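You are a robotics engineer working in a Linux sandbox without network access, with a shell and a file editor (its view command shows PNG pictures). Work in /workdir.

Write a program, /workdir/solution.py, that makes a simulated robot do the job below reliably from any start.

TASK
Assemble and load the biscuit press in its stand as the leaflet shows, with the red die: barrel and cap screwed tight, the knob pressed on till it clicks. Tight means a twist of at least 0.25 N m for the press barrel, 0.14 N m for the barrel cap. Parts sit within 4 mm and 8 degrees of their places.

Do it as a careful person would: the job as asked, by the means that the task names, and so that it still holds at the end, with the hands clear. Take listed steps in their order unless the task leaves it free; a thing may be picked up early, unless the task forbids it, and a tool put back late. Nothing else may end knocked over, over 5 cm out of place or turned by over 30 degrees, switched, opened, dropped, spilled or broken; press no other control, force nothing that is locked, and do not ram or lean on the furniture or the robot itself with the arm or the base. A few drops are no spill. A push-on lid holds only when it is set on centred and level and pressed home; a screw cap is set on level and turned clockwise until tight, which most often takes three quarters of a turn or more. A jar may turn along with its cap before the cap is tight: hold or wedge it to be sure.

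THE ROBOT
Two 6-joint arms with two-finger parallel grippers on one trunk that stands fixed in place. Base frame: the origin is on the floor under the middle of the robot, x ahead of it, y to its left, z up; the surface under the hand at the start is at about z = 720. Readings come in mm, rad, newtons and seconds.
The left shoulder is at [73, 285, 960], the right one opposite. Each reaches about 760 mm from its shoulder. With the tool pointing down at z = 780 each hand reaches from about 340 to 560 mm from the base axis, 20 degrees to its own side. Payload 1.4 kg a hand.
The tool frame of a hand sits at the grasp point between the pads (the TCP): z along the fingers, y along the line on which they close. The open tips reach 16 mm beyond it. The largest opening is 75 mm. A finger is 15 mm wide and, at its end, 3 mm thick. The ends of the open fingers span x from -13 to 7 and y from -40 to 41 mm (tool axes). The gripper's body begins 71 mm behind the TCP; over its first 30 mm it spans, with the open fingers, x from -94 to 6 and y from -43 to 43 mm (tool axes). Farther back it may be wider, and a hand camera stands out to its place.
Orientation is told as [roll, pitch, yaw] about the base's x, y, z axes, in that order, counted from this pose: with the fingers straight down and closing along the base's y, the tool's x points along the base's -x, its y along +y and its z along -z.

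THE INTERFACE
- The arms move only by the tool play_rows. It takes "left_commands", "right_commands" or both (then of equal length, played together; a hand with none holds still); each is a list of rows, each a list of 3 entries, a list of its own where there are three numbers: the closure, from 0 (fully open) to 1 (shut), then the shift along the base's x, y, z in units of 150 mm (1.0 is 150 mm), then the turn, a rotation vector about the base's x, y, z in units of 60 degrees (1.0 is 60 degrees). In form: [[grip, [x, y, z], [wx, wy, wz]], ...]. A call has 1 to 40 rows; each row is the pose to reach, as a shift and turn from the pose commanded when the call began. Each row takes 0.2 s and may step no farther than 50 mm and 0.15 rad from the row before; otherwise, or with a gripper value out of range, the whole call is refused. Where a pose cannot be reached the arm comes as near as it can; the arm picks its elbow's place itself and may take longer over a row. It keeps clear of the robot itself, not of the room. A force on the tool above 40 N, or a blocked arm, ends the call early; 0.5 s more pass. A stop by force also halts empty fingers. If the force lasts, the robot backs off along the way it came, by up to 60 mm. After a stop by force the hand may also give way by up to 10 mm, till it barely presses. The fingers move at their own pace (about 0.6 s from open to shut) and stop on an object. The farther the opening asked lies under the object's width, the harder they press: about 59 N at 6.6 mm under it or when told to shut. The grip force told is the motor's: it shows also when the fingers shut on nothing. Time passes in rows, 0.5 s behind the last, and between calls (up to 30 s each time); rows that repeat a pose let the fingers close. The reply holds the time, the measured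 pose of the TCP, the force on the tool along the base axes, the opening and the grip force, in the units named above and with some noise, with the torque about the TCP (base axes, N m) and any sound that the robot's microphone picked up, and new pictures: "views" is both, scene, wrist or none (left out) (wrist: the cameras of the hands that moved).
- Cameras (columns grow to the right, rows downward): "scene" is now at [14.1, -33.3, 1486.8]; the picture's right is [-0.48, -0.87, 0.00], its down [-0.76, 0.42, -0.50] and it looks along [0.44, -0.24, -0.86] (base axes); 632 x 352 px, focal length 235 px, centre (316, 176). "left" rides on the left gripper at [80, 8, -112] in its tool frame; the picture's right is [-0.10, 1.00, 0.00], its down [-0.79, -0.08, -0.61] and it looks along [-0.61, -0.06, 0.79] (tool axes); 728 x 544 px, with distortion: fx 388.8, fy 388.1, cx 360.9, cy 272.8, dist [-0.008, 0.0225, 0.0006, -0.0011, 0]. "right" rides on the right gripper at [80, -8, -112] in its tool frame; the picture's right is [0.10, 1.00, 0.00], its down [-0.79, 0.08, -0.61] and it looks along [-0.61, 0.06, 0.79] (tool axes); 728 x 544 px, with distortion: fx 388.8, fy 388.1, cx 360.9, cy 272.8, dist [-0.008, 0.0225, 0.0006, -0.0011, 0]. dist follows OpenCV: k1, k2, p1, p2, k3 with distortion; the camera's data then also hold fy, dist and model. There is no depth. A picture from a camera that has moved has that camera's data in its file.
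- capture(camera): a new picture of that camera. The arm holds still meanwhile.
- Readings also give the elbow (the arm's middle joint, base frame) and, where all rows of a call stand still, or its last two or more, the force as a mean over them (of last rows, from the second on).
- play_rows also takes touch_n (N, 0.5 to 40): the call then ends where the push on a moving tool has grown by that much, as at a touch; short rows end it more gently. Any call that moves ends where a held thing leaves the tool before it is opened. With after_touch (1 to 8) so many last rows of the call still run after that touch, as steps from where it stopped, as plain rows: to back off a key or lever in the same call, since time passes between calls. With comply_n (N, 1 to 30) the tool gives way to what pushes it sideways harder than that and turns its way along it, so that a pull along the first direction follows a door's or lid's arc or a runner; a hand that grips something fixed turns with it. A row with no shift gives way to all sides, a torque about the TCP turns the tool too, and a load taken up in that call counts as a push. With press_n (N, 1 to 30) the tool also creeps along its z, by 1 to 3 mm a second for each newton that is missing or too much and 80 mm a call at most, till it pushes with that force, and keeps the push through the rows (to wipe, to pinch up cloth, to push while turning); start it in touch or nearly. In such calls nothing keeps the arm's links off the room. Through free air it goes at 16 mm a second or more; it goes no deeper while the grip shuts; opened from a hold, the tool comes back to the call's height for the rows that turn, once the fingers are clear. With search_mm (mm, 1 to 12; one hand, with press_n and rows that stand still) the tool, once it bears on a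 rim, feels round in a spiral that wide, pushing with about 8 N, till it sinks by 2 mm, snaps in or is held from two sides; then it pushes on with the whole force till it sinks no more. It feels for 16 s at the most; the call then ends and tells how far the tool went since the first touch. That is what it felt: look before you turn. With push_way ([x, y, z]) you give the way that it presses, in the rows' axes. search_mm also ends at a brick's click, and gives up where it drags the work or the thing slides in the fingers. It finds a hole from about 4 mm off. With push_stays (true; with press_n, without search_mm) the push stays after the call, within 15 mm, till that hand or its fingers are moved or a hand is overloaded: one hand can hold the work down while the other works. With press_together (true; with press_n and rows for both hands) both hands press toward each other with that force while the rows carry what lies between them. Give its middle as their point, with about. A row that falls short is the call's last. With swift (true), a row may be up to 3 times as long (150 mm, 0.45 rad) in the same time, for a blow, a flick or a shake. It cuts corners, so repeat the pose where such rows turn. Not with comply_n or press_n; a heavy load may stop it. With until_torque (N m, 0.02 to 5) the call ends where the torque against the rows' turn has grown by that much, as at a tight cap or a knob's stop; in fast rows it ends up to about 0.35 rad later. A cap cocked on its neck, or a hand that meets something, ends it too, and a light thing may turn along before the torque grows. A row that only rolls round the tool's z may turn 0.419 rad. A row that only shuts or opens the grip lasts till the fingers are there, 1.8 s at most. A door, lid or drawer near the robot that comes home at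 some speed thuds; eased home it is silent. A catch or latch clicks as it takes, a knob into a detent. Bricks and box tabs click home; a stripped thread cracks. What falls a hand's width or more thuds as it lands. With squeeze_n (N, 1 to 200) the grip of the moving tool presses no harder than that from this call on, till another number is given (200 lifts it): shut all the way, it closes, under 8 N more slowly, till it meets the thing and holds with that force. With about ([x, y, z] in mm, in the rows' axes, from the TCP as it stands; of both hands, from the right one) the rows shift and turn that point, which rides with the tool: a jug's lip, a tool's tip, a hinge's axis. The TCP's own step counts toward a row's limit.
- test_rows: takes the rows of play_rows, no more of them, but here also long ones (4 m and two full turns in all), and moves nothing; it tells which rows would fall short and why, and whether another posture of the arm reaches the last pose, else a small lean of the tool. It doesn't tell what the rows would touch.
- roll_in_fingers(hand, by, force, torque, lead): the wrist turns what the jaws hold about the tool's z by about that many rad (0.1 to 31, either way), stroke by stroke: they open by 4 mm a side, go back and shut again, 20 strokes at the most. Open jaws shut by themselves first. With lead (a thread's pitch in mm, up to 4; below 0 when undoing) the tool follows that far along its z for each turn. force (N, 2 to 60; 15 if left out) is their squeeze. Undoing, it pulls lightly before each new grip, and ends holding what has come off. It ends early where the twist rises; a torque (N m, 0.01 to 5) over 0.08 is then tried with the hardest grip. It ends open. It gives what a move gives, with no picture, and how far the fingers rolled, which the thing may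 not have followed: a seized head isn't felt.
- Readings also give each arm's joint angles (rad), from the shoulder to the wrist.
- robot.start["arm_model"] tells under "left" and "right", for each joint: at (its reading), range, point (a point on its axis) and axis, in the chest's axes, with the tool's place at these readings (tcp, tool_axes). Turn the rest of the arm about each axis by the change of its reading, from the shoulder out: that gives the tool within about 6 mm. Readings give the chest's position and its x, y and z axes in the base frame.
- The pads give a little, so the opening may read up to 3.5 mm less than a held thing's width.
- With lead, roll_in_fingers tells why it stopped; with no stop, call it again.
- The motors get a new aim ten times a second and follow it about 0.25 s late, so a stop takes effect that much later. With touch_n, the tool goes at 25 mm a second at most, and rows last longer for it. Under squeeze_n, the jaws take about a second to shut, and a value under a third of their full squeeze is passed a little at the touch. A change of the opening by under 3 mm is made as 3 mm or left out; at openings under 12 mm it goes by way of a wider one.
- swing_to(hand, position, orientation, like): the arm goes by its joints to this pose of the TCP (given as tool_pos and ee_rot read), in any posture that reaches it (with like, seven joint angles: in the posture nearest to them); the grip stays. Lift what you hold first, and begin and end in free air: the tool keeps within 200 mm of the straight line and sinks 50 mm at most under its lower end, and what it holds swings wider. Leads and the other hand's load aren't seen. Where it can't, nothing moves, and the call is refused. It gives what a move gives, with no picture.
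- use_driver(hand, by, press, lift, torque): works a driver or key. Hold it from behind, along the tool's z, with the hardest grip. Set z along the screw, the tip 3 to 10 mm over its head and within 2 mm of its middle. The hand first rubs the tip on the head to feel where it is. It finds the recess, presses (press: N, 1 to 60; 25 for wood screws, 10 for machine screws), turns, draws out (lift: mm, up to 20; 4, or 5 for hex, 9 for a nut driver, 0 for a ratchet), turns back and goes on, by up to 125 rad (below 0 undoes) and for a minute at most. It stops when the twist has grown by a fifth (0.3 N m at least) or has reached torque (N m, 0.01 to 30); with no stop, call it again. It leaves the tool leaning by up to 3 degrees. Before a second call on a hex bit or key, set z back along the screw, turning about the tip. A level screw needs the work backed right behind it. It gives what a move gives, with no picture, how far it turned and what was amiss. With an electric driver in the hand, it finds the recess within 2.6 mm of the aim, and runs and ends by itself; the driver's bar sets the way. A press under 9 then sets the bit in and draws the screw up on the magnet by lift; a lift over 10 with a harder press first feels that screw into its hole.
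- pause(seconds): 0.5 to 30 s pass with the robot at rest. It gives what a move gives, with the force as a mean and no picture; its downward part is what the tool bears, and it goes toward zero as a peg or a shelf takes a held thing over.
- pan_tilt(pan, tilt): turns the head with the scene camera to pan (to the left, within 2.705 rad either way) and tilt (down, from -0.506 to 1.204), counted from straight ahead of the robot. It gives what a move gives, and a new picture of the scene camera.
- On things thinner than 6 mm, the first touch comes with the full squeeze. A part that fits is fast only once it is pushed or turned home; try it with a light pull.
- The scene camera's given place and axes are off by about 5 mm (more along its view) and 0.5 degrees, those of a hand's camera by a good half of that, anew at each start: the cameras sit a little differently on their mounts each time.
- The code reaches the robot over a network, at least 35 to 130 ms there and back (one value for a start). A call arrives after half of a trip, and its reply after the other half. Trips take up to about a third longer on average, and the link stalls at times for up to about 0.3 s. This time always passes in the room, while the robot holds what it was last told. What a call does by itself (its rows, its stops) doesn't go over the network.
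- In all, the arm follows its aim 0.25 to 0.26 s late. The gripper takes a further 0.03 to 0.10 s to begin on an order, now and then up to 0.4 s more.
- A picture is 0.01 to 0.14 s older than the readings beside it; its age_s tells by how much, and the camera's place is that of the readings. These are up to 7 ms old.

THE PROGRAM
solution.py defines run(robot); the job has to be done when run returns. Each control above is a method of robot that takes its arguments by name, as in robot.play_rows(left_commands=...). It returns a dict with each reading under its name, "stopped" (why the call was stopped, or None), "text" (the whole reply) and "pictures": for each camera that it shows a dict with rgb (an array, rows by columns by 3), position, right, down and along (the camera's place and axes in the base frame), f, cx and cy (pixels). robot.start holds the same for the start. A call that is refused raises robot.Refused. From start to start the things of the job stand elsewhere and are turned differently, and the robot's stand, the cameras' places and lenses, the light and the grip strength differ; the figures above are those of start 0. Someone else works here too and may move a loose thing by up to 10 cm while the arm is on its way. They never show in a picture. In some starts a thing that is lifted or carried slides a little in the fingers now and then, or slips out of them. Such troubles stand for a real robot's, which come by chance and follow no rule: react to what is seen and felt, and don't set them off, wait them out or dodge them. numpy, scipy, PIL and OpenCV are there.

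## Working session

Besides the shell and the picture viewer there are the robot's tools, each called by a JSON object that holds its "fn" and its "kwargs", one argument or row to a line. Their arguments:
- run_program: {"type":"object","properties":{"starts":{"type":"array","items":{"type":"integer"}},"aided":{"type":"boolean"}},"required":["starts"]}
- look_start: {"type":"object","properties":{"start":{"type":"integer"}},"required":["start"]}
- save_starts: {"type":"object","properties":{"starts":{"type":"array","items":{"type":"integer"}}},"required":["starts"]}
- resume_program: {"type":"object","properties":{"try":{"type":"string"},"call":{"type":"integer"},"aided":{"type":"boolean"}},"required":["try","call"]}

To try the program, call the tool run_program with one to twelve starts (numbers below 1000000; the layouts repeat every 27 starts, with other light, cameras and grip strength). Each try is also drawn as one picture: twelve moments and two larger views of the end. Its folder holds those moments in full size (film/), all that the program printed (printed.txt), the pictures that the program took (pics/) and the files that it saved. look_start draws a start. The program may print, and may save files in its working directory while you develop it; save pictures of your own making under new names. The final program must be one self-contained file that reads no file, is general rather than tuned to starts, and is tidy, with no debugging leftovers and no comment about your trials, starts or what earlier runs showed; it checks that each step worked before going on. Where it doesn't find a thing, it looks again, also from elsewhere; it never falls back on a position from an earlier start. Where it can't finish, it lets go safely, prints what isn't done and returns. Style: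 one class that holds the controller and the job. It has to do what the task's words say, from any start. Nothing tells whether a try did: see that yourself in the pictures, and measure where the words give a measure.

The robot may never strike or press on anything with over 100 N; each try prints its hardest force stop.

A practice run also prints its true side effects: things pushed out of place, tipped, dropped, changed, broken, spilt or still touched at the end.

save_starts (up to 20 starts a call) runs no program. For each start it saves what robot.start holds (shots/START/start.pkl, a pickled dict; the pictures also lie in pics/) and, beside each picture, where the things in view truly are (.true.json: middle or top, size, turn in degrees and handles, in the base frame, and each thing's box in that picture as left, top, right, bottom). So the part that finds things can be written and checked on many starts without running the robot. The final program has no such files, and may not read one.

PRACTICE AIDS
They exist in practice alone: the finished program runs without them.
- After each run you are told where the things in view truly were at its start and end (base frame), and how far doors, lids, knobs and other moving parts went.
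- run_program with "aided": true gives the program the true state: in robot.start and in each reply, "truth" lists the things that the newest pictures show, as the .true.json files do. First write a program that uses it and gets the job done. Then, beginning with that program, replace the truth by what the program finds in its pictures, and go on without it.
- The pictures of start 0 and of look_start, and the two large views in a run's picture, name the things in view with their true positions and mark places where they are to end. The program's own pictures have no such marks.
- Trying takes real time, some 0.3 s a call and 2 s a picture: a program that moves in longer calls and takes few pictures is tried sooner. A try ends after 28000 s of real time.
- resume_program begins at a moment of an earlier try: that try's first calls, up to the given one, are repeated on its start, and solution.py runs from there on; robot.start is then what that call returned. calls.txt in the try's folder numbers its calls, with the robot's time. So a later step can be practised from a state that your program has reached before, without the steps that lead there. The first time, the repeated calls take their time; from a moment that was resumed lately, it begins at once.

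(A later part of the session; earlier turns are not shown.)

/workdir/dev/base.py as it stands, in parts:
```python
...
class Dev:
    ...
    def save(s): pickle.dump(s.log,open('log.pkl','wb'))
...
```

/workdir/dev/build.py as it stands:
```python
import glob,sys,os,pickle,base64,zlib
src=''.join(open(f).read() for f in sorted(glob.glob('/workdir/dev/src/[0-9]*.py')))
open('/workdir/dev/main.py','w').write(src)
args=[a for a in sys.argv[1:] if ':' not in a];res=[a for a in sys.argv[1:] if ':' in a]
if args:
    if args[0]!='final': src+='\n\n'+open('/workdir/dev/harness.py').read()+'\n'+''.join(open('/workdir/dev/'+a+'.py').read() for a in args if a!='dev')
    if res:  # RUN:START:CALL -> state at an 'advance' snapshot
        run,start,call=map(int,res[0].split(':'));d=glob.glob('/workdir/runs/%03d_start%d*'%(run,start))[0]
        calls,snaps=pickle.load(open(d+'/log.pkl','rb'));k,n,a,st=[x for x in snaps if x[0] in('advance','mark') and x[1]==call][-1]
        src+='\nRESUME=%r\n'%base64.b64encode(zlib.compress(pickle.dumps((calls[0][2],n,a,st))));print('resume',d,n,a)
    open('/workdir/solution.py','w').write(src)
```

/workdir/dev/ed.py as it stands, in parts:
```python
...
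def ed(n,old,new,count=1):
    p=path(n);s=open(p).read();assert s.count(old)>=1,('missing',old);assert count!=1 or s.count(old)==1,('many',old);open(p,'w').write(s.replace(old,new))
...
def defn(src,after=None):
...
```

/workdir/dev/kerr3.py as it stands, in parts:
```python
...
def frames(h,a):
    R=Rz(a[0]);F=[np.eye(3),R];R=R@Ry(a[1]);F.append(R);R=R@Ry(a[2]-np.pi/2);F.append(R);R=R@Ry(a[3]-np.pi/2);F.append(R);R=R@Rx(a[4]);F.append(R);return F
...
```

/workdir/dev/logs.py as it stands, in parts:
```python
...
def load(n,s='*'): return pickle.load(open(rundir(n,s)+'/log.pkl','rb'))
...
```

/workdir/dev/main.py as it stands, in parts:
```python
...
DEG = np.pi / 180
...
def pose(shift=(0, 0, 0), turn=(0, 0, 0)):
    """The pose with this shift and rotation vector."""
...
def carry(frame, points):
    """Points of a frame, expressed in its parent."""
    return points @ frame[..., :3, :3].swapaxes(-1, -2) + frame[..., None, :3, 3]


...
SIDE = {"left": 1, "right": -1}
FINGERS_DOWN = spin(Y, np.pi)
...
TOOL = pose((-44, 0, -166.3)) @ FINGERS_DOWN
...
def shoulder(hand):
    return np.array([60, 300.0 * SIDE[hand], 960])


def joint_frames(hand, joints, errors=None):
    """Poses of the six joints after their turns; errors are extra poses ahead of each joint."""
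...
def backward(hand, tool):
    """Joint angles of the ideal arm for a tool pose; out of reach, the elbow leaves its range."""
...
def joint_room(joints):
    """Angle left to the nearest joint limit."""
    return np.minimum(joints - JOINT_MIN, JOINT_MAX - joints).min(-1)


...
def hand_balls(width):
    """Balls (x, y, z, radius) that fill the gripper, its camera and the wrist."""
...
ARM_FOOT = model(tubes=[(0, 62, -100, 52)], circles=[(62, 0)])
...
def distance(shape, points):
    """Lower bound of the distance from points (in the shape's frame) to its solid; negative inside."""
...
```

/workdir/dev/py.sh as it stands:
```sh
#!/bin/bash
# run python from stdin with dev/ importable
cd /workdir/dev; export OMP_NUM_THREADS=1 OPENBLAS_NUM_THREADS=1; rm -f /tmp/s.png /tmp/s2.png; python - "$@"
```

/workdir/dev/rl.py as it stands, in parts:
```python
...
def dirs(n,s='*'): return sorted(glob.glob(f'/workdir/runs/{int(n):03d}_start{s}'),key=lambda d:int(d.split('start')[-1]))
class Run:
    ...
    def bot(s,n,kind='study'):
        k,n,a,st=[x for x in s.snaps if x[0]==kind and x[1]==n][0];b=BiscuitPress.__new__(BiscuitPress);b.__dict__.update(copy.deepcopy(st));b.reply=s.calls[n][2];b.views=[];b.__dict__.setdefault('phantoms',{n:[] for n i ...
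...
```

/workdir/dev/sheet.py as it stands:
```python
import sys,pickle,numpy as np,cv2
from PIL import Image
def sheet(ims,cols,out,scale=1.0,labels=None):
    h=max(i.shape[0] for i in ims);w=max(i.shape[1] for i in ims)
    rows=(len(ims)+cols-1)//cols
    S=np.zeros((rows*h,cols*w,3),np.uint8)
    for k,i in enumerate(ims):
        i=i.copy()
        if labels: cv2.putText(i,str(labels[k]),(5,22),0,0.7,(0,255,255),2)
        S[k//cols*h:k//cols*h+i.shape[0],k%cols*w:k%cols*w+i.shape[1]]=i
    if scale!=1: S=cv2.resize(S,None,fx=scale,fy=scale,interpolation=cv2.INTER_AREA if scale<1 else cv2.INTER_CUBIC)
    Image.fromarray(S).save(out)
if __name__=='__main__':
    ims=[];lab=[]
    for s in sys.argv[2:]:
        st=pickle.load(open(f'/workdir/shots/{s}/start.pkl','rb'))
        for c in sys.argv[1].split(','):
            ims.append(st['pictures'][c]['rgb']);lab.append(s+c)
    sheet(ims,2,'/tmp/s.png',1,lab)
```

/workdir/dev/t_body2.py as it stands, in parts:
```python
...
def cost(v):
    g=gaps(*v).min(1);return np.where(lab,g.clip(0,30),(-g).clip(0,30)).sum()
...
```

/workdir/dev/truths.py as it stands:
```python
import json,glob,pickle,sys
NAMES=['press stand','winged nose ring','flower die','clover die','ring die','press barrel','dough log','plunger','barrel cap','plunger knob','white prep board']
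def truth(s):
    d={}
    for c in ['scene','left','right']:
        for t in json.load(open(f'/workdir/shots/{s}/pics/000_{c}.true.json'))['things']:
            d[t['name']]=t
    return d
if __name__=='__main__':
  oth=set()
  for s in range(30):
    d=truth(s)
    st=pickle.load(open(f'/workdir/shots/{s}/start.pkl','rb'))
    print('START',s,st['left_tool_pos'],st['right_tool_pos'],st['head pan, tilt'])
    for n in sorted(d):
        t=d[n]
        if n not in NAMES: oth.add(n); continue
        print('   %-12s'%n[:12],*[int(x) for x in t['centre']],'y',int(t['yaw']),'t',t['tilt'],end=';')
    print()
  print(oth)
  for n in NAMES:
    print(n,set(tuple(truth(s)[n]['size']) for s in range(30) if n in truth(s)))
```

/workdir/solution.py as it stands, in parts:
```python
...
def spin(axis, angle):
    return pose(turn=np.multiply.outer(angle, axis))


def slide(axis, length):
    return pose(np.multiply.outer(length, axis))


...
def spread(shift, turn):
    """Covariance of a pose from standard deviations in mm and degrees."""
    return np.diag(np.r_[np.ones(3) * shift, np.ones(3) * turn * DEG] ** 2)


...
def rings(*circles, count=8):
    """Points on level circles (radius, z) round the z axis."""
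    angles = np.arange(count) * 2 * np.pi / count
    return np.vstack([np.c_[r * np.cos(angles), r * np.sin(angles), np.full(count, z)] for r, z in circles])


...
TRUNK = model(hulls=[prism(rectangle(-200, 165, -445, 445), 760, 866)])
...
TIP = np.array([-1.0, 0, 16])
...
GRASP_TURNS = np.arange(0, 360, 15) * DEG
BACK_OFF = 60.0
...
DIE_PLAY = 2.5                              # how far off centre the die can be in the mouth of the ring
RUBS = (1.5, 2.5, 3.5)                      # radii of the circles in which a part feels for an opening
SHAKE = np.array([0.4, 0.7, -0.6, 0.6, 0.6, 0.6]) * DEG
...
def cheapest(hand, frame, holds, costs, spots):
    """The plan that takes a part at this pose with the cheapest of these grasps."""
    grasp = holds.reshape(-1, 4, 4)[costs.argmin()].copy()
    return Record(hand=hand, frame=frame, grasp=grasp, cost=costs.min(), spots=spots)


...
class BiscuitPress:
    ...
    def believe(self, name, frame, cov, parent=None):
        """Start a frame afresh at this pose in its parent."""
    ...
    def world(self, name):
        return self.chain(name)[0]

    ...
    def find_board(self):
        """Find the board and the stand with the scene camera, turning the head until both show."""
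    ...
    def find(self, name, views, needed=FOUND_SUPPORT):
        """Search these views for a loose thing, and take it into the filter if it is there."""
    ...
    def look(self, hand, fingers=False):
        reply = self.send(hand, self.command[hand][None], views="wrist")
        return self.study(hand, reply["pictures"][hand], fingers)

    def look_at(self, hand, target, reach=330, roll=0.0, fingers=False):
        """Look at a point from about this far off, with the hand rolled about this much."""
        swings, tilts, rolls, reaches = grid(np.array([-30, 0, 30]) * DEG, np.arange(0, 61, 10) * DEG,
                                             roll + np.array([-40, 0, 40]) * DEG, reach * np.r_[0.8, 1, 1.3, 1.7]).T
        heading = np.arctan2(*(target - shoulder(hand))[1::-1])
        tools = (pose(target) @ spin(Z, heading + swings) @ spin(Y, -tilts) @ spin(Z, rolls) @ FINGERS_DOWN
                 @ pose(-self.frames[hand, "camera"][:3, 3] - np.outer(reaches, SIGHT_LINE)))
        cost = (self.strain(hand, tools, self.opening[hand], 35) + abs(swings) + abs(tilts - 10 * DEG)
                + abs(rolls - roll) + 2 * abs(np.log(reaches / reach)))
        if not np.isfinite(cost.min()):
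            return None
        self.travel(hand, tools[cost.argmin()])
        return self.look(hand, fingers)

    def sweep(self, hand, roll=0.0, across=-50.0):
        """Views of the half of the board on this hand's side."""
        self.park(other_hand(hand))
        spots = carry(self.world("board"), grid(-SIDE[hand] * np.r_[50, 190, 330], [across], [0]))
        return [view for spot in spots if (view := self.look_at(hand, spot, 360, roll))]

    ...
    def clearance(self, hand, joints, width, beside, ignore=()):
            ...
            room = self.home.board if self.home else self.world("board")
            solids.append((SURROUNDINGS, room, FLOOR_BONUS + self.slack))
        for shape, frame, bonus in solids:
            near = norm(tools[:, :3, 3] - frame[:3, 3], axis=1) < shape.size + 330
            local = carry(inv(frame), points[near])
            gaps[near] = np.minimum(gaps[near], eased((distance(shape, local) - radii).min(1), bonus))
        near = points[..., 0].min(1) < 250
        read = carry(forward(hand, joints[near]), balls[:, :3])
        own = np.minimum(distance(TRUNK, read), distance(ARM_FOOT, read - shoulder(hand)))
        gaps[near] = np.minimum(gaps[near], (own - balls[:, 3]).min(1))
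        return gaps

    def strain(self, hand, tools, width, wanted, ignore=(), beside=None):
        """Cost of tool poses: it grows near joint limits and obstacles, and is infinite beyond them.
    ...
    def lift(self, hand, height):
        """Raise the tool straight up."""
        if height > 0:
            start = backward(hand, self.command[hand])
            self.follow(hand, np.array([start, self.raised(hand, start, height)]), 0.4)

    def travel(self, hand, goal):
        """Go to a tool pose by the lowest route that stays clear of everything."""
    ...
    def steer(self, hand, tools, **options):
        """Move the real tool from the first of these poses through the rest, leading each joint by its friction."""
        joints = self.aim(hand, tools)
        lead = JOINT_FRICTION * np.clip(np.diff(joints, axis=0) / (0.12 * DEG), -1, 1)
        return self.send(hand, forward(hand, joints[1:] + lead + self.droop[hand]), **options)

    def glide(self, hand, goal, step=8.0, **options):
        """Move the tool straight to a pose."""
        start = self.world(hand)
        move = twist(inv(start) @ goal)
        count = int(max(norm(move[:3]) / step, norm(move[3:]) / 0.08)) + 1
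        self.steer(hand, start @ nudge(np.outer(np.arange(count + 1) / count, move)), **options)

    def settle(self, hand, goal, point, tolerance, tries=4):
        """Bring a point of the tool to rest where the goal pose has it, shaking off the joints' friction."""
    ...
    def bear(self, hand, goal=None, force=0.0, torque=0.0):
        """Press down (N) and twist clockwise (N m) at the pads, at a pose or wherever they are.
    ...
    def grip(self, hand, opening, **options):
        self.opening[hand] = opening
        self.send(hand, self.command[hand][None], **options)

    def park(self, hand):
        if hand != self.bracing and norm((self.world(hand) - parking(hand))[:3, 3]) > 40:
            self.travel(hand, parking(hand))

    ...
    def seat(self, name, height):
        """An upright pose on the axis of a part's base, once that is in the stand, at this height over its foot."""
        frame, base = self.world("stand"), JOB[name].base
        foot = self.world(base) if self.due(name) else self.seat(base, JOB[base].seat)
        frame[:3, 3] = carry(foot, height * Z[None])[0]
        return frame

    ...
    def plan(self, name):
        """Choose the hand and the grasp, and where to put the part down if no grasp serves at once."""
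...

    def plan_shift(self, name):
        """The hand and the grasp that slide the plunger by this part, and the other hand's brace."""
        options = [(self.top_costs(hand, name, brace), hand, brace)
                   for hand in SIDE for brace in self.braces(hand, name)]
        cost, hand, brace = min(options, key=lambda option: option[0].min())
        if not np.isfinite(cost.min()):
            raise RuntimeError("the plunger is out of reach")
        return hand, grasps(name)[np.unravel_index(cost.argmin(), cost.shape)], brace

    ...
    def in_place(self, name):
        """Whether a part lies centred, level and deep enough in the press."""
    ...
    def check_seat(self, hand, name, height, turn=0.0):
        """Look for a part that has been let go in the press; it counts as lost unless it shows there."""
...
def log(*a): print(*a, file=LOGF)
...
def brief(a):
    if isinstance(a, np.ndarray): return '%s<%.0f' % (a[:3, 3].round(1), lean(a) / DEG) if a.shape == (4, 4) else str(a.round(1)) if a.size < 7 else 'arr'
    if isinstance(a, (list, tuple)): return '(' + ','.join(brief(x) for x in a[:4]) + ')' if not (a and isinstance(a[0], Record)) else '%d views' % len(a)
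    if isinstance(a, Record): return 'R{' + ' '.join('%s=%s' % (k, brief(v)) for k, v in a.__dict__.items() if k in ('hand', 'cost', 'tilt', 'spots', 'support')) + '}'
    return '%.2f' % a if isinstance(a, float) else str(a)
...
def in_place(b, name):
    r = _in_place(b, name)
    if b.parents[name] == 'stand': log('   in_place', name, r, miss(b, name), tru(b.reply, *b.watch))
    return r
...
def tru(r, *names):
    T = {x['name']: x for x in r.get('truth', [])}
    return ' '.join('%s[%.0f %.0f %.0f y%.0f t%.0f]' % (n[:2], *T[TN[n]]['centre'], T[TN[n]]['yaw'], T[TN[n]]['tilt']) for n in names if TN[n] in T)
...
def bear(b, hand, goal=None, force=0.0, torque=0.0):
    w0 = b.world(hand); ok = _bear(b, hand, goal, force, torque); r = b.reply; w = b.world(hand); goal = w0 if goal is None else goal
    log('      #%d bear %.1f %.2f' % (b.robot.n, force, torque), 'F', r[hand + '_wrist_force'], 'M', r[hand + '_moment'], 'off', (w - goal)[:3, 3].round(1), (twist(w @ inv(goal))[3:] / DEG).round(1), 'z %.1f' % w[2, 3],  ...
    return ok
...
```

{"fn": "run_program", "kwargs": {
  "starts": [110],
  "aided": true
}}

```text
start 110: the program ran to its end; ended at 825 s after 449 calls; force stops 0; side effects: none; picture: runs/037_start110/film.png
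truly, at the start (base frame, mm): press stand middle [557.0, 151.0, 744.0], turned -138.0 degrees; winged nose ring middle [249.0, 190.0, 742.0], turned 68.0 degrees; flower die middle [380.0, 189.0, 734.0], turned 40.0 degrees; dough log middle [375.0, 48.0, 765.0], turned -80.0 degrees; plunger middle [627.0, -139.0, 763.0], turned 151.0 degrees; press barrel middle [464.0, 227.0, 757.0], turned 127.0 degrees; barrel cap middle [539.0, -161.0, 739.0], turned -113.0 degrees; plunger knob middle [634.0, 89.0, 744.0], turned 116.0 degrees; white prep board middle [432.0, 138.0, 725.0], turned -49.0 degrees; clover die middle [262.0, 341.0, 734.0], turned -49.0 degrees; ring die middle [339.0, 375.0, 734.0], turned -49.0 degrees; biscuit press leaflet middle [612.0, 446.0, 1005.0], turned -46.0 degrees
truly, at the end (base frame, mm): press stand middle [557.0, 151.0, 744.0], turned -138.0 degrees; winged nose ring middle [249.0, 190.0, 742.0], turned 68.0 degrees; flower die middle [380.0, 189.0, 734.0], turned 40.0 degrees; dough log middle [375.0, 48.0, 765.0], turned -80.0 degrees; plunger middle [627.0, -139.0, 763.0], turned 151.0 degrees; press barrel middle [464.0, 227.0, 757.0], turned 127.0 degrees; barrel cap middle [539.0, -161.0, 739.0], turned -113.0 degrees; plunger knob middle [634.0, 89.0, 744.0], turned 116.0 degrees; clover die middle [262.0, 341.0, 734.0], turned -49.0 degrees; ring die middle [339.0, 375.0, 734.0], turned -49.0 degrees; biscuit press leaflet middle [612.0, 446.0, 1005.0], turned -46.0 degrees; white prep board middle [432.0, 138.0, 725.0], turned -49.0 degrees
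truly, parts that move: pasta roller crank turns from 0 (shut) to 360 (open) degrees: -0 at the start, -0 to -0 on the way, -0 at the end
ering from a stop: left hand out of reach, approached as far as the arm can.
Recovering from a stop: left hand out of reach, approached as far as the arm can.
Recovering from a stop: left hand out of reach, approached as far as the arm can.
Recovering from a stop: left hand out of reach, approached as far as the arm can.
Recovering from a stop: left hand out of reach, approached as far as the arm can.
Recovering from a stop: left hand out of reach, approached as far as the arm can.
Recovering from a stop: left hand out of reach, approached as far as the arm can.
Recovering from a stop: left hand out of reach, approached as far as the arm can.
Recovering from a stop: left hand out of reach, approached as far as the arm can.
Recovering from a stop: left hand out of reach, approached as far as the arm can.
Recovering from a stop: left hand out of reach, approached as far as the arm can.
Recovering from a stop: left hand out of reach, approached as far as the arm can.
Recovering from a stop: left hand out of reach, approached as far as the arm can.
Recovering from a stop: left hand out of reach, approached as far as the arm can.
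Recovering from a stop: left hand out of reach, approached as far as the arm can.
Recovering from a stop: left hand out of reach, approached as far as the arm can.
Recovering from a stop: left hand out of reach, approached as far as the arm can.
Recovering from a stop: left hand out of reach, approached as far as the arm can.
Recovering from a stop: left hand out of reach, approached as far as the arm can.
Recovering from a stop: left hand out of reach, approached as far as the arm can.
Recovering from a stop: left hand out of reach, approached as far as the arm can.
Recovering from a stop: left hand out of reach, approached as far as the arm can.
Recovering from a stop: left hand out of reach, approached as far as the arm can.
Recovering from a stop: left hand out of reach, approached as far as the arm can.
Recovering from a stop: left hand out of reach, approached as far as the arm can.
Recovering from a stop: left hand out of reach, approached as far as the arm can.
Recovering from a stop: left hand out of reach, approached as far as the arm can.
Recovering from a stop: left hand out of reach, approached as far as the arm can.
Recovering from a stop: left hand out of reach, approached as far as the arm can.
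Not done: fitting the ring, die, barrel, dough, plunger, cap, knob (left hand out of reach, approached as far as the arm can).
```

```bash
cd /workdir; head -24 runs/037_start110/out.txt | cut -c1-220; cd dev; ./py.sh <<'E'
from rl import *
import re
r=Run(37,110)
stops=[i for i,c in enumerate(r.calls) if any('out of reach' in k for k in c[2])]
print(stops)
for n in stops[:3]+stops[-2:]:
    name,k,rep=r.calls[n];rows=k['left_commands']
    b,_=r.bot(max(x[1] for x in r.snaps if x[0]=='studied' and x[1]<=n),'studied')
    c0=b.command['left'];tools=[pose(c0[:3,3]+150*np.array(s))@pose(turn=np.array(w)*60*DEG)@pose(turn=Rotation.from_matrix(c0[:3,:3]).as_rotvec()) for _,s,w in rows]
    J=backward('left',np.array(tools))
    print(n,len(rows),'goal',tools[-1][:3,3],J[-1].round(2).tolist(),'room %.2f'%joint_room(J).min(),'got',rep['left_tool_pos'],rep['left_joint angles'])
print([l for l in r.calls[stops[0]][2]['text'].split('\n') if 'reach' in l or 'short' in l])
# how folded do successful postures get, over the recent runs?
import collections
A=[]
for run in (30,32,33,34):
  for d in dirs(run):
    q=Run(d)
    for i,c in enumerate(q.calls):
        if c[0]=='play_rows' and 'left_tool_pos' in c[2]:
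            for h in SIDE:
                if h+'_commands' in c[1]:
                    T=pose(c[2][h+'_tool_pos'],Rotation.from_euler('xyz',c[2][h+'_ee_rot']).as_rotvec())@FINGERS_DOWN
                    A.append((run,q.start,i,SIDE[h],any('out of reach' in k for k in c[2]),*backward(h,T),*T[:3,3]))
A=np.array(A);np.save('/tmp/postures.npy',A);print(len(A),A[:,4].sum());print(A[A[:,4]>0].round(2))
E
```

```text
#0 t0 survey
#3 t7 find stand 1 views -> True 1.2s
   #5 look left left:0.93/1 stand:0.77/2 board:0.74/2
   #7 look left left:0.90/0 stand:0.52/1 board:0.73/8
   #9 look left stand:0.78/2 board:0.61/6
   #11 look left stand:0.77/3 board:0.57/4
   #12 STOP left hand out of reach, approached as far as the arm can | follow < travel < look_at < sweep < survey < persist < run < body < run < _run_code < _run_module_as_main
#12 t26 recover left hand out of reach, approached as far as the arm can
#15 t31 survey
#18 t34 find stand 1 views -> True 1.2s
   #20 look left left:0.86/0 stand:0.73/1 board:0.78/1
   #22 look left left:0.91/0 stand:0.52/2 board:0.70/1
   #24 look left stand:0.81/1 board:0.61/1
   #26 look left stand:0.78/2 board:0.62/2
   #27 STOP left hand out of reach, approached as far as the arm can | follow < travel < look_at < sweep < survey < persist < run < body < run < _run_code < _run_module_as_main
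#27 t53 recover left hand out of reach, approached as far as the arm can
#30 t58 survey
#33 t62 find stand 1 views -> True 1.2s
   #35 look left left:0.90/0 stand:0.74/1 board:0.78/0
   #37 look left left:0.90/0 stand:0.53/4 board:0.70/2
   #39 look left stand:0.80/1 board:0.63/2
   #41 look left stand:0.77/2 board:0.63/2
   #42 STOP left hand out of reach, approached as far as the arm can | follow < travel < look_at < sweep < survey < persist < run < body < run < _run_code < _run_module_as_main
#42 t81 recover left hand out of reach, approached as far as the arm can
[12, 27, 42, 57, 72, 87, 102, 117, 132, 147, 162, 177, 192, 207, 222, 237, 252, 267, 282, 297, 312, 327, 342, 357, 372, 387, 402, 417, 432, 447]
12 9 goal [134.3 325.6 954.4] [0.36, -0.58, 2.34, 1.4, 0.01, 0.08] room 0.13 got [148.0, 319.7, 955.6] [-0.251, -0.538, 0.0, 2.314, 1.377, 1.581, 0.105]
27 9 goal [135.6 326.9 954.9] [0.37, -0.57, 2.33, 1.4, 0.01, 0.09] room 0.13 got [148.6, 321.8, 955.3] [-0.269, -0.534, 0.0, 2.314, 1.374, 1.581, 0.099]
42 9 goal [135.5 328.7 954.7] [0.39, -0.57, 2.33, 1.4, 0.01, 0.09] room 0.14 got [148.6, 325.6, 955.7] [-0.304, -0.527, 0.0, 2.309, 1.374, 1.585, 0.096]
432 7 goal [132.6 332.1 954.5] [0.36, -0.58, 2.34, 1.4, 0.02, -0.03] room 0.13 got [152.2, 327.2, 955.1] [-0.25, -0.513, 0.0, 2.306, 1.36, 1.59, -0.009]
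447 7 goal [132.6 332.5 954.5] [0.36, -0.58, 2.34, 1.4, 0.02, -0.03] room 0.14 got [150.4, 329.0, 956.9] [-0.272, -0.52, 0.0, 2.3, 1.37, 1.59, -0.012]
["left hand out of reach, approached as far as the arm can: row 8 (row 8: the arm would meet the robot's body; short by 8.0 mm and 0.052 rad)"]
17504 0.0
[]
```

```bash
cd /workdir/dev; ./py.sh <<'E'
from rl import *
A=np.load('/tmp/postures.npy')
def gaps(h,J):
    fr=joint_frames(h,J);balls=hand_balls(75);P=carry(fr[-1]@TOOL,balls[:,:3])
    foot=(distance(ARM_FOOT,P-shoulder(h))-balls[:,3])
    a,e=fr[1][...,None,:3,3],fr[2][...,None,:3,3];up=a+np.linspace(0,1,12)[:,None]*(e-a)
    u=(norm(P[:,:,None]-up[:,None],axis=-1).min(2)-balls[:,3])
    return foot.min(1),u.min(1),u.argmin(1),balls
r=Run(37,110)
for n in (12,27,432):
    c=r.calls[n][2];T=pose(c['left_tool_pos'],Rotation.from_euler('xyz',c['left_ee_rot']).as_rotvec())@FINGERS_DOWN
    f,u,i,balls=gaps('left',backward('left',T)[None]);print('stopped',f,u,balls[i])
f,u,i,_=gaps('left',np.array([[0.36,-0.58,2.34,1.4,0.01,0.08]]));print('goal',f,u)
F=np.zeros(len(A));U=F.copy()
for h in SIDE:
    idx=np.flatnonzero(A[:,3]==SIDE[h])
    for ch in np.array_split(idx,20): F[ch],U[ch],*_=gaps(h,A[ch,5:11])
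print(np.percentile(F,[0,.1,.5,1,5]),np.percentile(U,[0,.1,.5,1,5]))
seen=set()
for i in np.argsort(U)[:200]:
    k=(A[i,0],A[i,1])
    if k not in seen and len(seen)<14: seen.add(k);print(A[i,:3].astype(int),'foot %.0f up %.0f'%(F[i],U[i]),A[i,11:].round(),A[i,5:11].round(2).tolist())
E
```

```text
stopped [21.] [31.4] [[  85.     8.  -118.5   17. ]]
stopped [22.2] [31.5] [[  85.     8.  -118.5   17. ]]
stopped [26.9] [33.2] [[  85.    -8.  -118.5   17. ]]
goal [10.4] [26.8]
[  4.5  40.8  52.8  71.4 101.4] [ 42.   65.5  99.7 103.1 147.6]
[34 76 86] foot 43 up 42 [180. 286. 958.] [-0.07, -0.47, 2.26, 1.3, -0.01, 0.08]
[33 76 87] foot 43 up 42 [180. 287. 958.] [-0.07, -0.47, 2.26, 1.3, -0.02, 0.06]
[32 76 38] foot 44 up 43 [180. 287. 959.] [-0.06, -0.47, 2.26, 1.3, -0.02, 0.07]
[33 55 45] foot 25 up 69 [218. 293. 918.] [-0.18, -0.56, 2.46, 1.07, -0.11, -1.21]
[30  2 11] foot 40 up 71 [221. 241. 950.] [-0.34, -0.21, 2.13, 1.22, 0.01, 0.09]
[34 75 10] foot 47 up 77 [198. 185. 958.] [-0.62, -0.19, 2.08, 1.24, -0.07, 0.03]
[30 12 21] foot 35 up 89 [ 274. -295.  934.] [0.02, -0.17, 2.14, 1.03, 0.01, -0.01]
[32 77 13] foot 35 up 91 [269. 245. 940.] [-0.24, -0.19, 2.14, 1.03, -0.01, 0.01]
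[ 32  58 316] foot 47 up 91 [ 233. -190.  847.] [0.46, 0.05, 2.34, 0.75, 0.04, -0.34]
[34 63 23] foot 42 up 92 [ 266. -304.  954.] [-0.04, -0.1, 2.02, 1.2, 0.02, -0.03]
[30 11 22] foot 38 up 93 [ 262. -210.  939.] [0.4, -0.18, 2.14, 1.01, 0.03, 0.0]
[ 33  63 477] foot 47 up 94 [ 267. -304.  958.] [-0.04, -0.09, 1.99, 1.23, 0.02, -0.02]
[32 59 11] foot 39 up 95 [282. 239. 943.] [-0.23, -0.22, 2.16, 0.95, -0.04, 0.05]
[  34   69 1034] foot 102 up 98 [ 258. -376. 1006.] [-0.38, 0.01, 1.73, 1.48, 0.01, -0.02]
```

```bash
cd /workdir/dev; cp -r src src_036; ./py.sh <<'E'
from ed import *
defn('''
def upper_arm(frames):
    """Centres of balls along the upper arm."""
    root, elbow = frames[1][..., None, :3, 3], frames[2][..., None, :3, 3]
    return root + np.linspace(0, 1, 8)[:, None] * (elbow - root)
''',after='hand_balls')
ed(6,'''        own = np.minimum(distance(TRUNK, read), distance(ARM_FOOT, read - shoulder(hand)))
''','''        limb = norm(read[:, :, None] - upper_arm(joint_frames(hand, joints[near]))[:, None], axis=-1).min(2) - 32
        own = np.min([distance(TRUNK, read), distance(ARM_FOOT, read - shoulder(hand)), limb], 0)
''')
ed(5,'''        """Look at a point from about this far off, with the hand rolled about this much."""''',
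'''        """Look at a point from about this far off, with the hand rolled about this much; None if it can't."""''')
ed(5,'''        self.travel(hand, tools[cost.argmin()])
        return self.look(hand, fingers)
''','''        try:
            self.travel(hand, tools[cost.argmin()])
        except InterruptedError as stop:
            if "out of reach" not in str(stop):
                raise
            return None
        return self.look(hand, fingers)
''')
defn('''
    def plan_tamp(self):
        """The hand and its pose, with the fingertips at the origin, that best reach into the ring; or None."""
        tilts = np.arange(-10, 46, 5)[:, None] * DEG
        holds = spin(Z, GRASP_TURNS) @ spin(Y, -tilts) @ FINGERS_DOWN @ pose(-TIP)
        costs = {hand: sum(self.strain(hand, self.seat("die", height) @ holds, 0, 16, ["ring", "die"]) / 2
                           for height in (DIE_TOP, DIE_TOP + BACK_OFF)) + 2 * abs(tilts - 15 * DEG) for hand in SIDE}
        best = min((cheapest(hand, None, holds, cost, []) for hand, cost in costs.items()), key=lambda plan: plan.cost)
        return best if np.isfinite(best.cost) else None
''',after='plan_shift')
ed(4,'''RUBS = (1.5''','''DIE_TOP = 13.0                              # over the foot of the ring
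RUBS = (1.5''')
E
cat > x_tamp.py <<'E'

def tips(b, hand): return (carry(b.world(hand), TIP[None])[0] - b.seat('die', 0)[:3, 3]).round(1)
def body(b):
    b.adrift |= set(SIDE); b.lift('left', 30)
    for hand in SIDE: b.park(hand)
    b.find_board()
    views = [b.look_at('left', b.world('stand')[:3, 3], 300, roll, fingers=True) for roll in (0.6, -0.6)] + b.sweep('left')
    for n in ('barrel', 'knob', 'dough'): b.find(n, list(filter(None, views)))
    b.look_at('left', b.world('stand')[:3, 3], 260, 0.3)
    log('ring', b.check_seat('left', 'ring', 16))
    p = b.plan_tamp(); hand = p.hand; log(brief(p), brief(p.grasp))
    b.opening[hand] = 0
    b.travel(hand, b.seat('die', DIE_TOP + 40) @ p.grasp); b.look(hand); log(tru(b.reply, 'stand', 'ring', 'die'))
    b.settle(hand, b.seat('die', DIE_TOP + 18) @ p.grasp, TIP, 1.5, 2); log('settled', tips(b, hand), tru(b.reply, 'die'))
    goal = b.seat('die', DIE_TOP) @ p.grasp
    b.glide(hand, goal, 3); log('glide', tips(b, hand), b.reply[hand + '_wrist_force'], tru(b.reply, 'stand', 'ring', 'die'))
    for f in (2, 4, 7):
        b.bear(hand, goal, f); log('bear', f, tips(b, hand), tru(b.reply, 'stand', 'ring', 'die'))
    b.bear(hand, goal, 0)
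    for r in (4, 7):
        b.steer(hand, pose(np.pad(rings((r, 0), count=16), ((1, 1), (0, 0)))) @ goal); log('stir', r, tips(b, hand), tru(b.reply, 'stand', 'ring', 'die'))
    b.lift(hand, BACK_OFF); b.grip(hand, 75)
    log('seat', b.check_seat(hand, 'die', 5), b.in_place('die'), tru(b.reply, 'stand', 'ring', 'die'))
_run = run
def run(robot):
    for h in SIDE: robot.start['pictures'][h] = robot.capture(camera=h)['pictures'][h]
    _run(robot)
E
cd ..; python dev/build.py x_tamp; python -m py_compile solution.py
```

```text
(no output)
```

{"fn": "resume_program", "kwargs": {
  "try": "036_start110",
  "call": 324,
  "aided": true
}}

```text
start 110: the program ran to its end; ended at 804 s after 35 calls; force stops 0; side effects: none; picture: runs/038_start110/film.png
truly, at the start (base frame, mm): press stand middle [557.0, 151.0, 744.0], turned -138.0 degrees; winged nose ring middle [249.0, 190.0, 742.0], turned 68.0 degrees; flower die middle [380.0, 189.0, 734.0], turned 40.0 degrees; dough log middle [375.0, 48.0, 765.0], turned -80.0 degrees; plunger middle [627.0, -139.0, 763.0], turned 151.0 degrees; press barrel middle [464.0, 227.0, 757.0], turned 127.0 degrees; barrel cap middle [539.0, -161.0, 739.0], turned -113.0 degrees; plunger knob middle [634.0, 89.0, 744.0], turned 116.0 degrees; white prep board middle [432.0, 138.0, 725.0], turned -49.0 degrees; clover die middle [262.0, 341.0, 734.0], turned -49.0 degrees; ring die middle [339.0, 375.0, 734.0], turned -49.0 degrees; biscuit press leaflet middle [612.0, 446.0, 1005.0], turned -46.0 degrees
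truly, at the end (base frame, mm): press stand middle [557.0, 151.0, 744.0], turned -138.0 degrees; winged nose ring middle [558.0, 151.0, 758.0], turned -139.0 degrees; flower die middle [561.0, 150.0, 763.0], turned 60.0 degrees; dough log middle [375.0, 48.0, 765.0], turned -80.0 degrees; plunger middle [627.0, -139.0, 763.0], turned 151.0 degrees; press barrel middle [491.0, 250.0, 757.0], turned 39.0 degrees; barrel cap middle [539.0, -161.0, 739.0], turned -113.0 degrees; plunger knob middle [634.0, 89.0, 744.0], turned 116.0 degrees; white prep board middle [432.0, 138.0, 725.0], turned -49.0 degrees; green prep board middle [467.0, 184.0, 590.0], turned -45.0 degrees; ring die middle [339.0, 375.0, 734.0], turned -49.0 degrees; biscuit press leaflet middle [612.0, 446.0, 1005.0], turned -46.0 degrees; clover die middle [262.0, 341.0, 734.0], turned -49.0 degrees; pasta roller crank middle [847.0, 218.0, 928.0], turned to -0.0 degrees (shut 0.0, open 360.0)
truly, parts that move: pasta roller crank turns from 0 (shut) to 360 (open) degrees: -0 at the start, -0 to -0 on the way, -0 at the end
```

```bash
cd /workdir
cut -c1-250 runs/038_start110/out.txt | tail -32; ls runs/038_start110/pics/*.png | xargs -n1 basename | tr '\n' ' '
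```

```text
#14 t763 find knob 4 views -> True 0.7s
#14 t763 find dough 4 views -> True 0.6s
   #16 look left stand:0.62/5 board:0.57/2 knob:0.81/0 barrel:0.89/3
#16 t773 check_seat left ring 16
   #17 look left stand:0.74/1 board:0.61/1 knob:0.82/0 barrel:0.87/0 ring:0.38/4
ring True
R{hand=left cost=0.44 spots=()} [-6.2  1.7 14.7]<160
   #19 look left stand:0.62/4 board:0.82/7 knob:0.54/3 barrel:0.65/10 ring:0.38/10
st[557 151 744 y-138 t0] ri[557 151 758 y-139 t0] di[560 150 763 y58 t37]
settled [-0.9 -0.4 29.3] di[560 150 763 y58 t37]
glide [-0.9 -0.1 22.4] [-0.7, -0.4, 3.4] st[557 151 744 y-138 t0] ri[557 151 758 y-139 t0] di[560 150 763 y58 t37]
      #22 bear 2.0 0.00 F [-2.0, 0.2, 4.4] M [0.03, -0.01, 0.03] off [-0.8 -0.2  9.1] [ 0.   0.1 -0.1] z 784.4 dyaw 0.07  st[557 151 744 y-138 t0] 
bear 2 [-0.9 -0.2 22.1] st[557 151 744 y-138 t0] ri[558 151 758 y-139 t0] di[560 150 763 y59 t36]
      #23 bear 4.0 0.00 F [-1.5, 0.3, 6.8] M [0.05, -0.07, 0.0] off [-1.1 -0.4  8.2] [-0.1  0.  -0.2] z 783.5 dyaw -0.07  st[557 151 744 y-138 t0] 
bear 4 [-1.1 -0.4 21.2] st[557 151 744 y-138 t0] ri[558 151 758 y-139 t0] di[560 150 762 y59 t35]
      #25 bear 7.0 0.00 F [-1.6, 0.5, 8.2] M [0.05, -0.09, 0.0] off [-1.3 -0.6  7.2] [-0.2 -0.3 -0.1] z 782.5 dyaw 0.12  st[557 151 744 y-138 t0] 
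bear 7 [-1.3 -0.7 20.2] st[557 151 744 y-138 t0] ri[558 151 758 y-139 t0] di[561 150 762 y59 t34]
      #26 bear 0.0 0.00 F [-2.3, 1.5, 3.7] M [-0.02, -0.09, 0.0] off [-0.4 -0.6  9.2] [-0.1 -0.  -0.1] z 784.5 dyaw -0.05  st[557 151 744 y-138 t0] 
stir 4 [-0.2 -0.8 22.9] st[557 151 744 y-138 t0] ri[558 151 758 y-139 t0] di[561 150 763 y60 t35]
stir 7 [-0.2  0.1 22.7] st[557 151 744 y-138 t0] ri[558 151 758 y-139 t0] di[561 150 763 y60 t35]
#30 t801 check_seat left die 5
   #31 look left stand:0.58/5 board:0.80/2 !die:0.11/2 knob:0.69/3 barrel:0.69/1 ring:0.57/2
   #33 look left stand:0.70/2 board:0.91/1 !die:0.14/2 knob:0.80/0 barrel:0.84/1 ring:0.53/2
   in_place die False xy [-0.1 -1.8] h 19.4 lean 11.3 st[557 151 744 y-138 t0]
seat True False st[557 151 744 y-138 t0] ri[558 151 758 y-139 t0] di[561 150 763 y60 t35]
end board None [437.7 135.4 724.6]<0 [437.7 135.4 730. ]<0
end stand board [558.6 152.7 743.4]<0 [ 67.7 101.6  -0.6]<0
end die stand [557.1 151.1 771. ]<11 [-1.4 -0.7 37.7]<11
end knob board [637.9  92.1 744.4]<0 [165.8 120.2   0.1]<0
end dough board [376.5  44.4 764.9]<0 [  27.  -106.3    0.1]<0
end barrel board [488.4 250.3 758.8]<89 [-101.7  116.    27.8]<89
end ring stand [557.2 152.9 760. ]<0 [-0.8  1.  18.3]<0
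376_left.png 377_left.png 378_right.png 382_scene.png 383_scene.png 384_scene.png 386_left.png 388_left.png 390_left.png 392_left.png 394_left.png 395_left.png 397_left.png 410_left.png 412_left.png 
```

```bash
cd /workdir/dev; ./py.sh <<'E'
s=open('x_tamp.py').read()
a=s.index("    b.settle(hand, b.seat('die', DIE_TOP + 18)");z=s.index("    b.lift(hand, BACK_OFF); b.grip")
s=s[:a]+'''    at = lambda way, r, z: slide(way, r) @ b.seat('die', z) @ p.grasp
    for ang in (170, 110, 230, 50, 290, 350):
        way = spin(Z, ang * DEG)[:3, 0]
        b.glide(hand, at(way, 38, 42), 10); b.settle(hand, at(way, 38, 27.5), TIP, 1.5, 2); t0 = tips(b, hand)
        b.glide(hand, at(way, 4, 27.5), 3); log('stroke', ang, t0, tips(b, hand), b.reply[hand + '_wrist_force'], tru(b.reply, 'stand', 'ring', 'die'))
        b.glide(hand, at(way, 8, 42), 10); log('   up', tru(b.reply, 'die'))
'''+s[z:]
s=s.replace("log('ring', b.check_seat('left', 'ring', 16))","log('ring', b.check_seat('left', 'ring', 16)); b.believe('ring', pose((0, 0, 16)), spread(0.5, 0.5), 'stand')")
open('x_tamp.py','w').write(s)
E
cd ..; python dev/build.py x_tamp; python -m py_compile solution.py
```

```text
(no output)
```

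{"fn": "resume_program", "kwargs": {
  "try": "036_start110",
  "call": 324,
  "aided": true
}}

```text
start 110: the program ran to its end; ended at 831 s after 49 calls; force stops 0; side effects: none; picture: runs/039_start110/film.png
truly, at the start (base frame, mm): press stand middle [557.0, 151.0, 744.0], turned -138.0 degrees; winged nose ring middle [249.0, 190.0, 742.0], turned 68.0 degrees; flower die middle [380.0, 189.0, 734.0], turned 40.0 degrees; dough log middle [375.0, 48.0, 765.0], turned -80.0 degrees; plunger middle [627.0, -139.0, 763.0], turned 151.0 degrees; press barrel middle [464.0, 227.0, 757.0], turned 127.0 degrees; barrel cap middle [539.0, -161.0, 739.0], turned -113.0 degrees; plunger knob middle [634.0, 89.0, 744.0], turned 116.0 degrees; white prep board middle [432.0, 138.0, 725.0], turned -49.0 degrees; clover die middle [262.0, 341.0, 734.0], turned -49.0 degrees; ring die middle [339.0, 375.0, 734.0], turned -49.0 degrees; biscuit press leaflet middle [612.0, 446.0, 1005.0], turned -46.0 degrees
truly, at the end (base frame, mm): press stand middle [557.0, 151.0, 744.0], turned -138.0 degrees; winged nose ring middle [557.0, 151.0, 758.0], turned -138.0 degrees; flower die middle [559.0, 149.0, 763.0], turned 42.0 degrees; dough log middle [375.0, 48.0, 765.0], turned -80.0 degrees; plunger middle [627.0, -139.0, 763.0], turned 151.0 degrees; press barrel middle [491.0, 250.0, 757.0], turned 39.0 degrees; barrel cap middle [539.0, -161.0, 739.0], turned -113.0 degrees; plunger knob middle [634.0, 89.0, 744.0], turned 116.0 degrees; white prep board middle [432.0, 138.0, 725.0], turned -49.0 degrees; green prep board middle [467.0, 184.0, 590.0], turned -45.0 degrees; pasta roller crank middle [847.0, 218.0, 928.0], turned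 to -0.0 degrees (shut 0.0, open 360.0); biscuit press leaflet middle [612.0, 446.0, 1005.0], turned -46.0 degrees; clover die middle [262.0, 341.0, 734.0], turned -49.0 degrees
truly, parts that move: pasta roller crank turns from 0 (shut) to 360 (open) degrees: -0 at the start, -0 to -0 on the way, -0 at the end
```

```bash
cd /workdir; grep -E "stroke|  up|seat|Trace|Error|STOP|look left.*die" runs/039_start110/out.txt | cut -c1-200
```

```text
#15 t769 check_seat left ring 16
stroke 170 [-37.6   7.4  27. ] [-4.4 -1.4 27.9] [-1.3, 0.2, -0.1] st[557 151 744 y-138 t0] ri[558 151 758 y-139 t0] di[560 150 763 y58 t37]
   up di[560 150 763 y58 t37]
stroke 110 [-12.8  35.   30. ] [-1.8  3.9 25.2] [-7.0, 2.7, 0.2] st[557 151 744 y-138 t0] ri[558 151 758 y-139 t0] di[560 150 763 y58 t37]
   up di[560 150 763 y58 t37]
stroke 230 [-25.2 -30.2  26. ] [-6.5 -7.7 26.8] [-1.9, 0.3, -0.3] st[557 151 744 y-138 t0] ri[558 151 758 y-139 t0] di[560 150 763 y58 t37]
   up di[560 150 763 y58 t37]
stroke 50 [24.4 30.  28. ] [14.8 18.9 32.4] [3.3, 1.4, 1.1] st[557 151 744 y-138 t0] ri[557 150 758 y-138 t0] di[559 149 764 y62 t38]
   up di[560 150 763 y63 t33]
stroke 290 [ 13.4 -35.7  29.4] [  8.2 -20.9  32.2] [5.9, -5.3, 0.0] st[557 151 744 y-138 t0] ri[557 151 758 y-138 t0] di[558 151 764 y59 t34]
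   up di[559 150 763 y57 t27]
stroke 350 [38.  -5.1 26.4] [21.5 -3.  40.3] [3.9, 0.0, 0.5] st[557 151 744 y-138 t0] ri[557 151 758 y-138 t0] di[555 151 768 y59 t43]
   up di[559 149 763 y42 t34]
#46 t830 check_seat left die 5
   #47 look left stand:0.73/12 board:0.59/0 !die:0.24/2 knob:0.83/3 barrel:0.70/19 ring:0.61/4
seat True False st[557 151 744 y-138 t0] ri[557 151 758 y-138 t0] di[559 149 763 y42 t34]
```

```bash
cd /workdir/dev; ./py.sh <<'E'
s=open('x_tamp.py').read()
a=s.index("    for ang in (170");z=s.index("    b.lift(hand, BACK_OFF); b.grip")
s=s[:a]+'''    b.settle(hand, at(X, 0, 30), TIP, 1.5, 2)
    for ang in (170, 110, 230, 50, 290, 350):
        way = spin(Z, ang * DEG)[:3, 0]
        b.glide(hand, at(way, 0, 14), 4); t0 = tips(b, hand)
        b.glide(hand, at(way, 16, 14), 3); log('stroke', ang, t0, tips(b, hand), b.reply[hand + '_wrist_force'], tru(b.reply, 'stand', 'ring', 'die'))
        b.bear(hand, at(way, 16, 14), 3); log('stroke bear', tips(b, hand), tru(b.reply, 'die'))
        b.glide(hand, at(way, 0, 30), 10); log('   up', tru(b.reply, 'die'))
'''+s[z:]
open('x_tamp.py','w').write(s)
E
cd ..; python dev/build.py x_tamp; python -m py_compile solution.py
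```

```text
(no output)
```

{"fn": "resume_program", "kwargs": {
  "try": "036_start110",
  "call": 324,
  "aided": true
}}

```text
start 110: the program ran to its end; ended at 819 s after 49 calls; force stops 0; side effects: none; picture: runs/040_start110/film.png
truly, at the start (base frame, mm): press stand middle [557.0, 151.0, 744.0], turned -138.0 degrees; winged nose ring middle [249.0, 190.0, 742.0], turned 68.0 degrees; flower die middle [380.0, 189.0, 734.0], turned 40.0 degrees; dough log middle [375.0, 48.0, 765.0], turned -80.0 degrees; plunger middle [627.0, -139.0, 763.0], turned 151.0 degrees; press barrel middle [464.0, 227.0, 757.0], turned 127.0 degrees; barrel cap middle [539.0, -161.0, 739.0], turned -113.0 degrees; plunger knob middle [634.0, 89.0, 744.0], turned 116.0 degrees; white prep board middle [432.0, 138.0, 725.0], turned -49.0 degrees; clover die middle [262.0, 341.0, 734.0], turned -49.0 degrees; ring die middle [339.0, 375.0, 734.0], turned -49.0 degrees; biscuit press leaflet middle [612.0, 446.0, 1005.0], turned -46.0 degrees
truly, at the end (base frame, mm): press stand middle [557.0, 151.0, 744.0], turned -138.0 degrees; winged nose ring middle [558.0, 151.0, 758.0], turned -138.0 degrees; flower die middle [561.0, 149.0, 762.0], turned 57.0 degrees; dough log middle [375.0, 48.0, 765.0], turned -80.0 degrees; plunger middle [627.0, -139.0, 763.0], turned 151.0 degrees; press barrel middle [491.0, 250.0, 757.0], turned 39.0 degrees; barrel cap middle [539.0, -161.0, 739.0], turned -113.0 degrees; plunger knob middle [634.0, 89.0, 744.0], turned 116.0 degrees; white prep board middle [432.0, 138.0, 725.0], turned -49.0 degrees; green prep board middle [467.0, 184.0, 590.0], turned -45.0 degrees; biscuit press leaflet middle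 [612.0, 446.0, 1005.0], turned -46.0 degrees; pasta roller crank middle [847.0, 218.0, 928.0], turned to -0.0 degrees (shut 0.0, open 360.0); ring die middle [339.0, 375.0, 734.0], turned -49.0 degrees; clover die middle [262.0, 341.0, 734.0], turned -49.0 degrees
truly, parts that move: pasta roller crank turns from 0 (shut) to 360 (open) degrees: -0 at the start, -0 to -0 on the way, -0 at the end
```

```bash
cd /workdir; grep -E "stroke|  up|seat|Trace|Error|STOP|look left.*die" runs/040_start110/out.txt | cut -c1-200
```

```text
#16 t772 check_seat left ring 16
stroke 170 [ 0.3 -0.2 22.6] [-13.9   3.3  13.4] [-3.3, 1.7, 1.0] st[557 151 744 y-138 t0] ri[557 151 758 y-139 t0] di[560 150 763 y59 t37]
stroke bear [-14.6   2.7  12.6] di[560 150 763 y59 t37]
   up di[560 150 763 y59 t37]
stroke 110 [-1.4  0.1 21.3] [-2.6  6.1 20.1] [1.7, -2.0, 1.3] st[557 151 744 y-138 t0] ri[557 151 758 y-138 t0] di[560 150 763 y58 t37]
stroke bear [-5.5  9.5 16.7] di[560 150 763 y58 t37]
   up di[560 150 763 y58 t37]
stroke 230 [-0.2  1.4 21.5] [-2.8 -1.5 20.6] [2.4, 1.2, 1.7] st[557 151 744 y-138 t0] ri[557 151 758 y-138 t0] di[560 150 763 y58 t36]
stroke bear [-5.3 -2.6 18.7] di[560 150 763 y58 t36]
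   up di[560 150 763 y58 t36]
stroke 50 [ 1.1  1.7 22.1] [ 2.   4.8 21.8] [-1.9, -1.0, 4.4] st[557 151 744 y-138 t0] ri[557 151 758 y-138 t0] di[560 150 763 y58 t35]
stroke bear [ 1.9  4.5 21.5] di[560 150 762 y58 t35]
   up di[560 150 763 y58 t35]
stroke 290 [-1.6  3.6 19.7] [-1.2  1.4 20.4] [3.7, -0.2, 2.7] st[557 151 744 y-138 t0] ri[558 151 758 y-138 t0] di[560 150 763 y57 t35]
stroke bear [-1.6  1.6 19.1] di[560 149 763 y57 t35]
   up di[560 149 763 y57 t35]
stroke 350 [ 0.4 -0.2 21.3] [ 0.8 -0.1 22. ] [-6.5, 1.5, 4.5] st[557 151 744 y-138 t0] ri[558 151 758 y-138 t0] di[561 149 763 y57 t35]
stroke bear [ 1.  -0.3 21.4] di[561 149 762 y57 t35]
   up di[561 149 762 y57 t35]
#46 t818 check_seat left die 5
   #47 look left stand:0.70/1 board:0.68/0 !die:0.24/1 knob:0.80/1 barrel:0.70/1 ring:0.53/6
seat True False st[557 151 744 y-138 t0] ri[558 151 758 y-138 t0] di[561 149 762 y57 t35]
```

```bash
cd /workdir/dev; ./py.sh <<'E'
s=open('x_tamp.py').read()
a=s.index("    b.settle(hand, at(X, 0, 30)");z=s.index("    b.lift(hand, BACK_OFF); b.grip")
s=s[:a]+'''    for ang in (170, 110, 230, 50, 290, 350, 350):
        way = spin(Z, ang * DEG)[:3, 0]
        b.glide(hand, at(way, 16, 41), 10); b.settle(hand, at(way, 16, 41), TIP, 1.5, 2); t0 = tips(b, hand)
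        b.glide(hand, at(way, 16, 14), 3); log('stroke', ang, t0, tips(b, hand), b.reply[hand + '_wrist_force'], tru(b.reply, 'stand', 'ring', 'die'))
        if tips(b, hand)[2] > 18: b.bear(hand, at(way, 16, 14), 4); log('stroke bear', tips(b, hand), b.reply[hand + '_wrist_force'], tru(b.reply, 'die'))
        b.glide(hand, at(way, 16, 41), 10); log('   up', tru(b.reply, 'die'))
'''+s[z:]
open('x_tamp.py','w').write(s)
E
cd ..; python dev/build.py x_tamp; python -m py_compile solution.py
```

```text
(no output)
```

{"fn": "resume_program", "kwargs": {
  "try": "036_start110",
  "call": 324,
  "aided": true
}}

```text
start 110: the program ran to its end; ended at 848 s after 61 calls; force stops 0; side effects: none; picture: runs/041_start110/film.png
truly, at the start (base frame, mm): press stand middle [557.0, 151.0, 744.0], turned -138.0 degrees; winged nose ring middle [249.0, 190.0, 742.0], turned 68.0 degrees; flower die middle [380.0, 189.0, 734.0], turned 40.0 degrees; dough log middle [375.0, 48.0, 765.0], turned -80.0 degrees; plunger middle [627.0, -139.0, 763.0], turned 151.0 degrees; press barrel middle [464.0, 227.0, 757.0], turned 127.0 degrees; barrel cap middle [539.0, -161.0, 739.0], turned -113.0 degrees; plunger knob middle [634.0, 89.0, 744.0], turned 116.0 degrees; white prep board middle [432.0, 138.0, 725.0], turned -49.0 degrees; clover die middle [262.0, 341.0, 734.0], turned -49.0 degrees; ring die middle [339.0, 375.0, 734.0], turned -49.0 degrees; biscuit press leaflet middle [612.0, 446.0, 1005.0], turned -46.0 degrees
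truly, at the end (base frame, mm): press stand middle [557.0, 151.0, 744.0], turned -138.0 degrees; winged nose ring middle [558.0, 150.0, 758.0], turned -138.0 degrees; flower die middle [560.0, 150.0, 762.0], turned 61.0 degrees; dough log middle [375.0, 48.0, 765.0], turned -80.0 degrees; plunger middle [627.0, -139.0, 763.0], turned 151.0 degrees; press barrel middle [491.0, 250.0, 757.0], turned 39.0 degrees; barrel cap middle [539.0, -161.0, 739.0], turned -113.0 degrees; plunger knob middle [634.0, 89.0, 744.0], turned 116.0 degrees; white prep board middle [432.0, 138.0, 725.0], turned -49.0 degrees; pasta roller crank middle [847.0, 218.0, 928.0], turned to -0.0 degrees (shut 0.0, open 360.0); green prep board middle [467.0, 184.0, 590.0], turned -45.0 degrees; biscuit press leaflet middle [612.0, 446.0, 1005.0], turned -46.0 degrees; clover die middle [262.0, 341.0, 734.0], turned -49.0 degrees
truly, parts that move: pasta roller crank turns from 0 (shut) to 360 (open) degrees: -0 at the start, -0 to -0 on the way, -0 at the end
```

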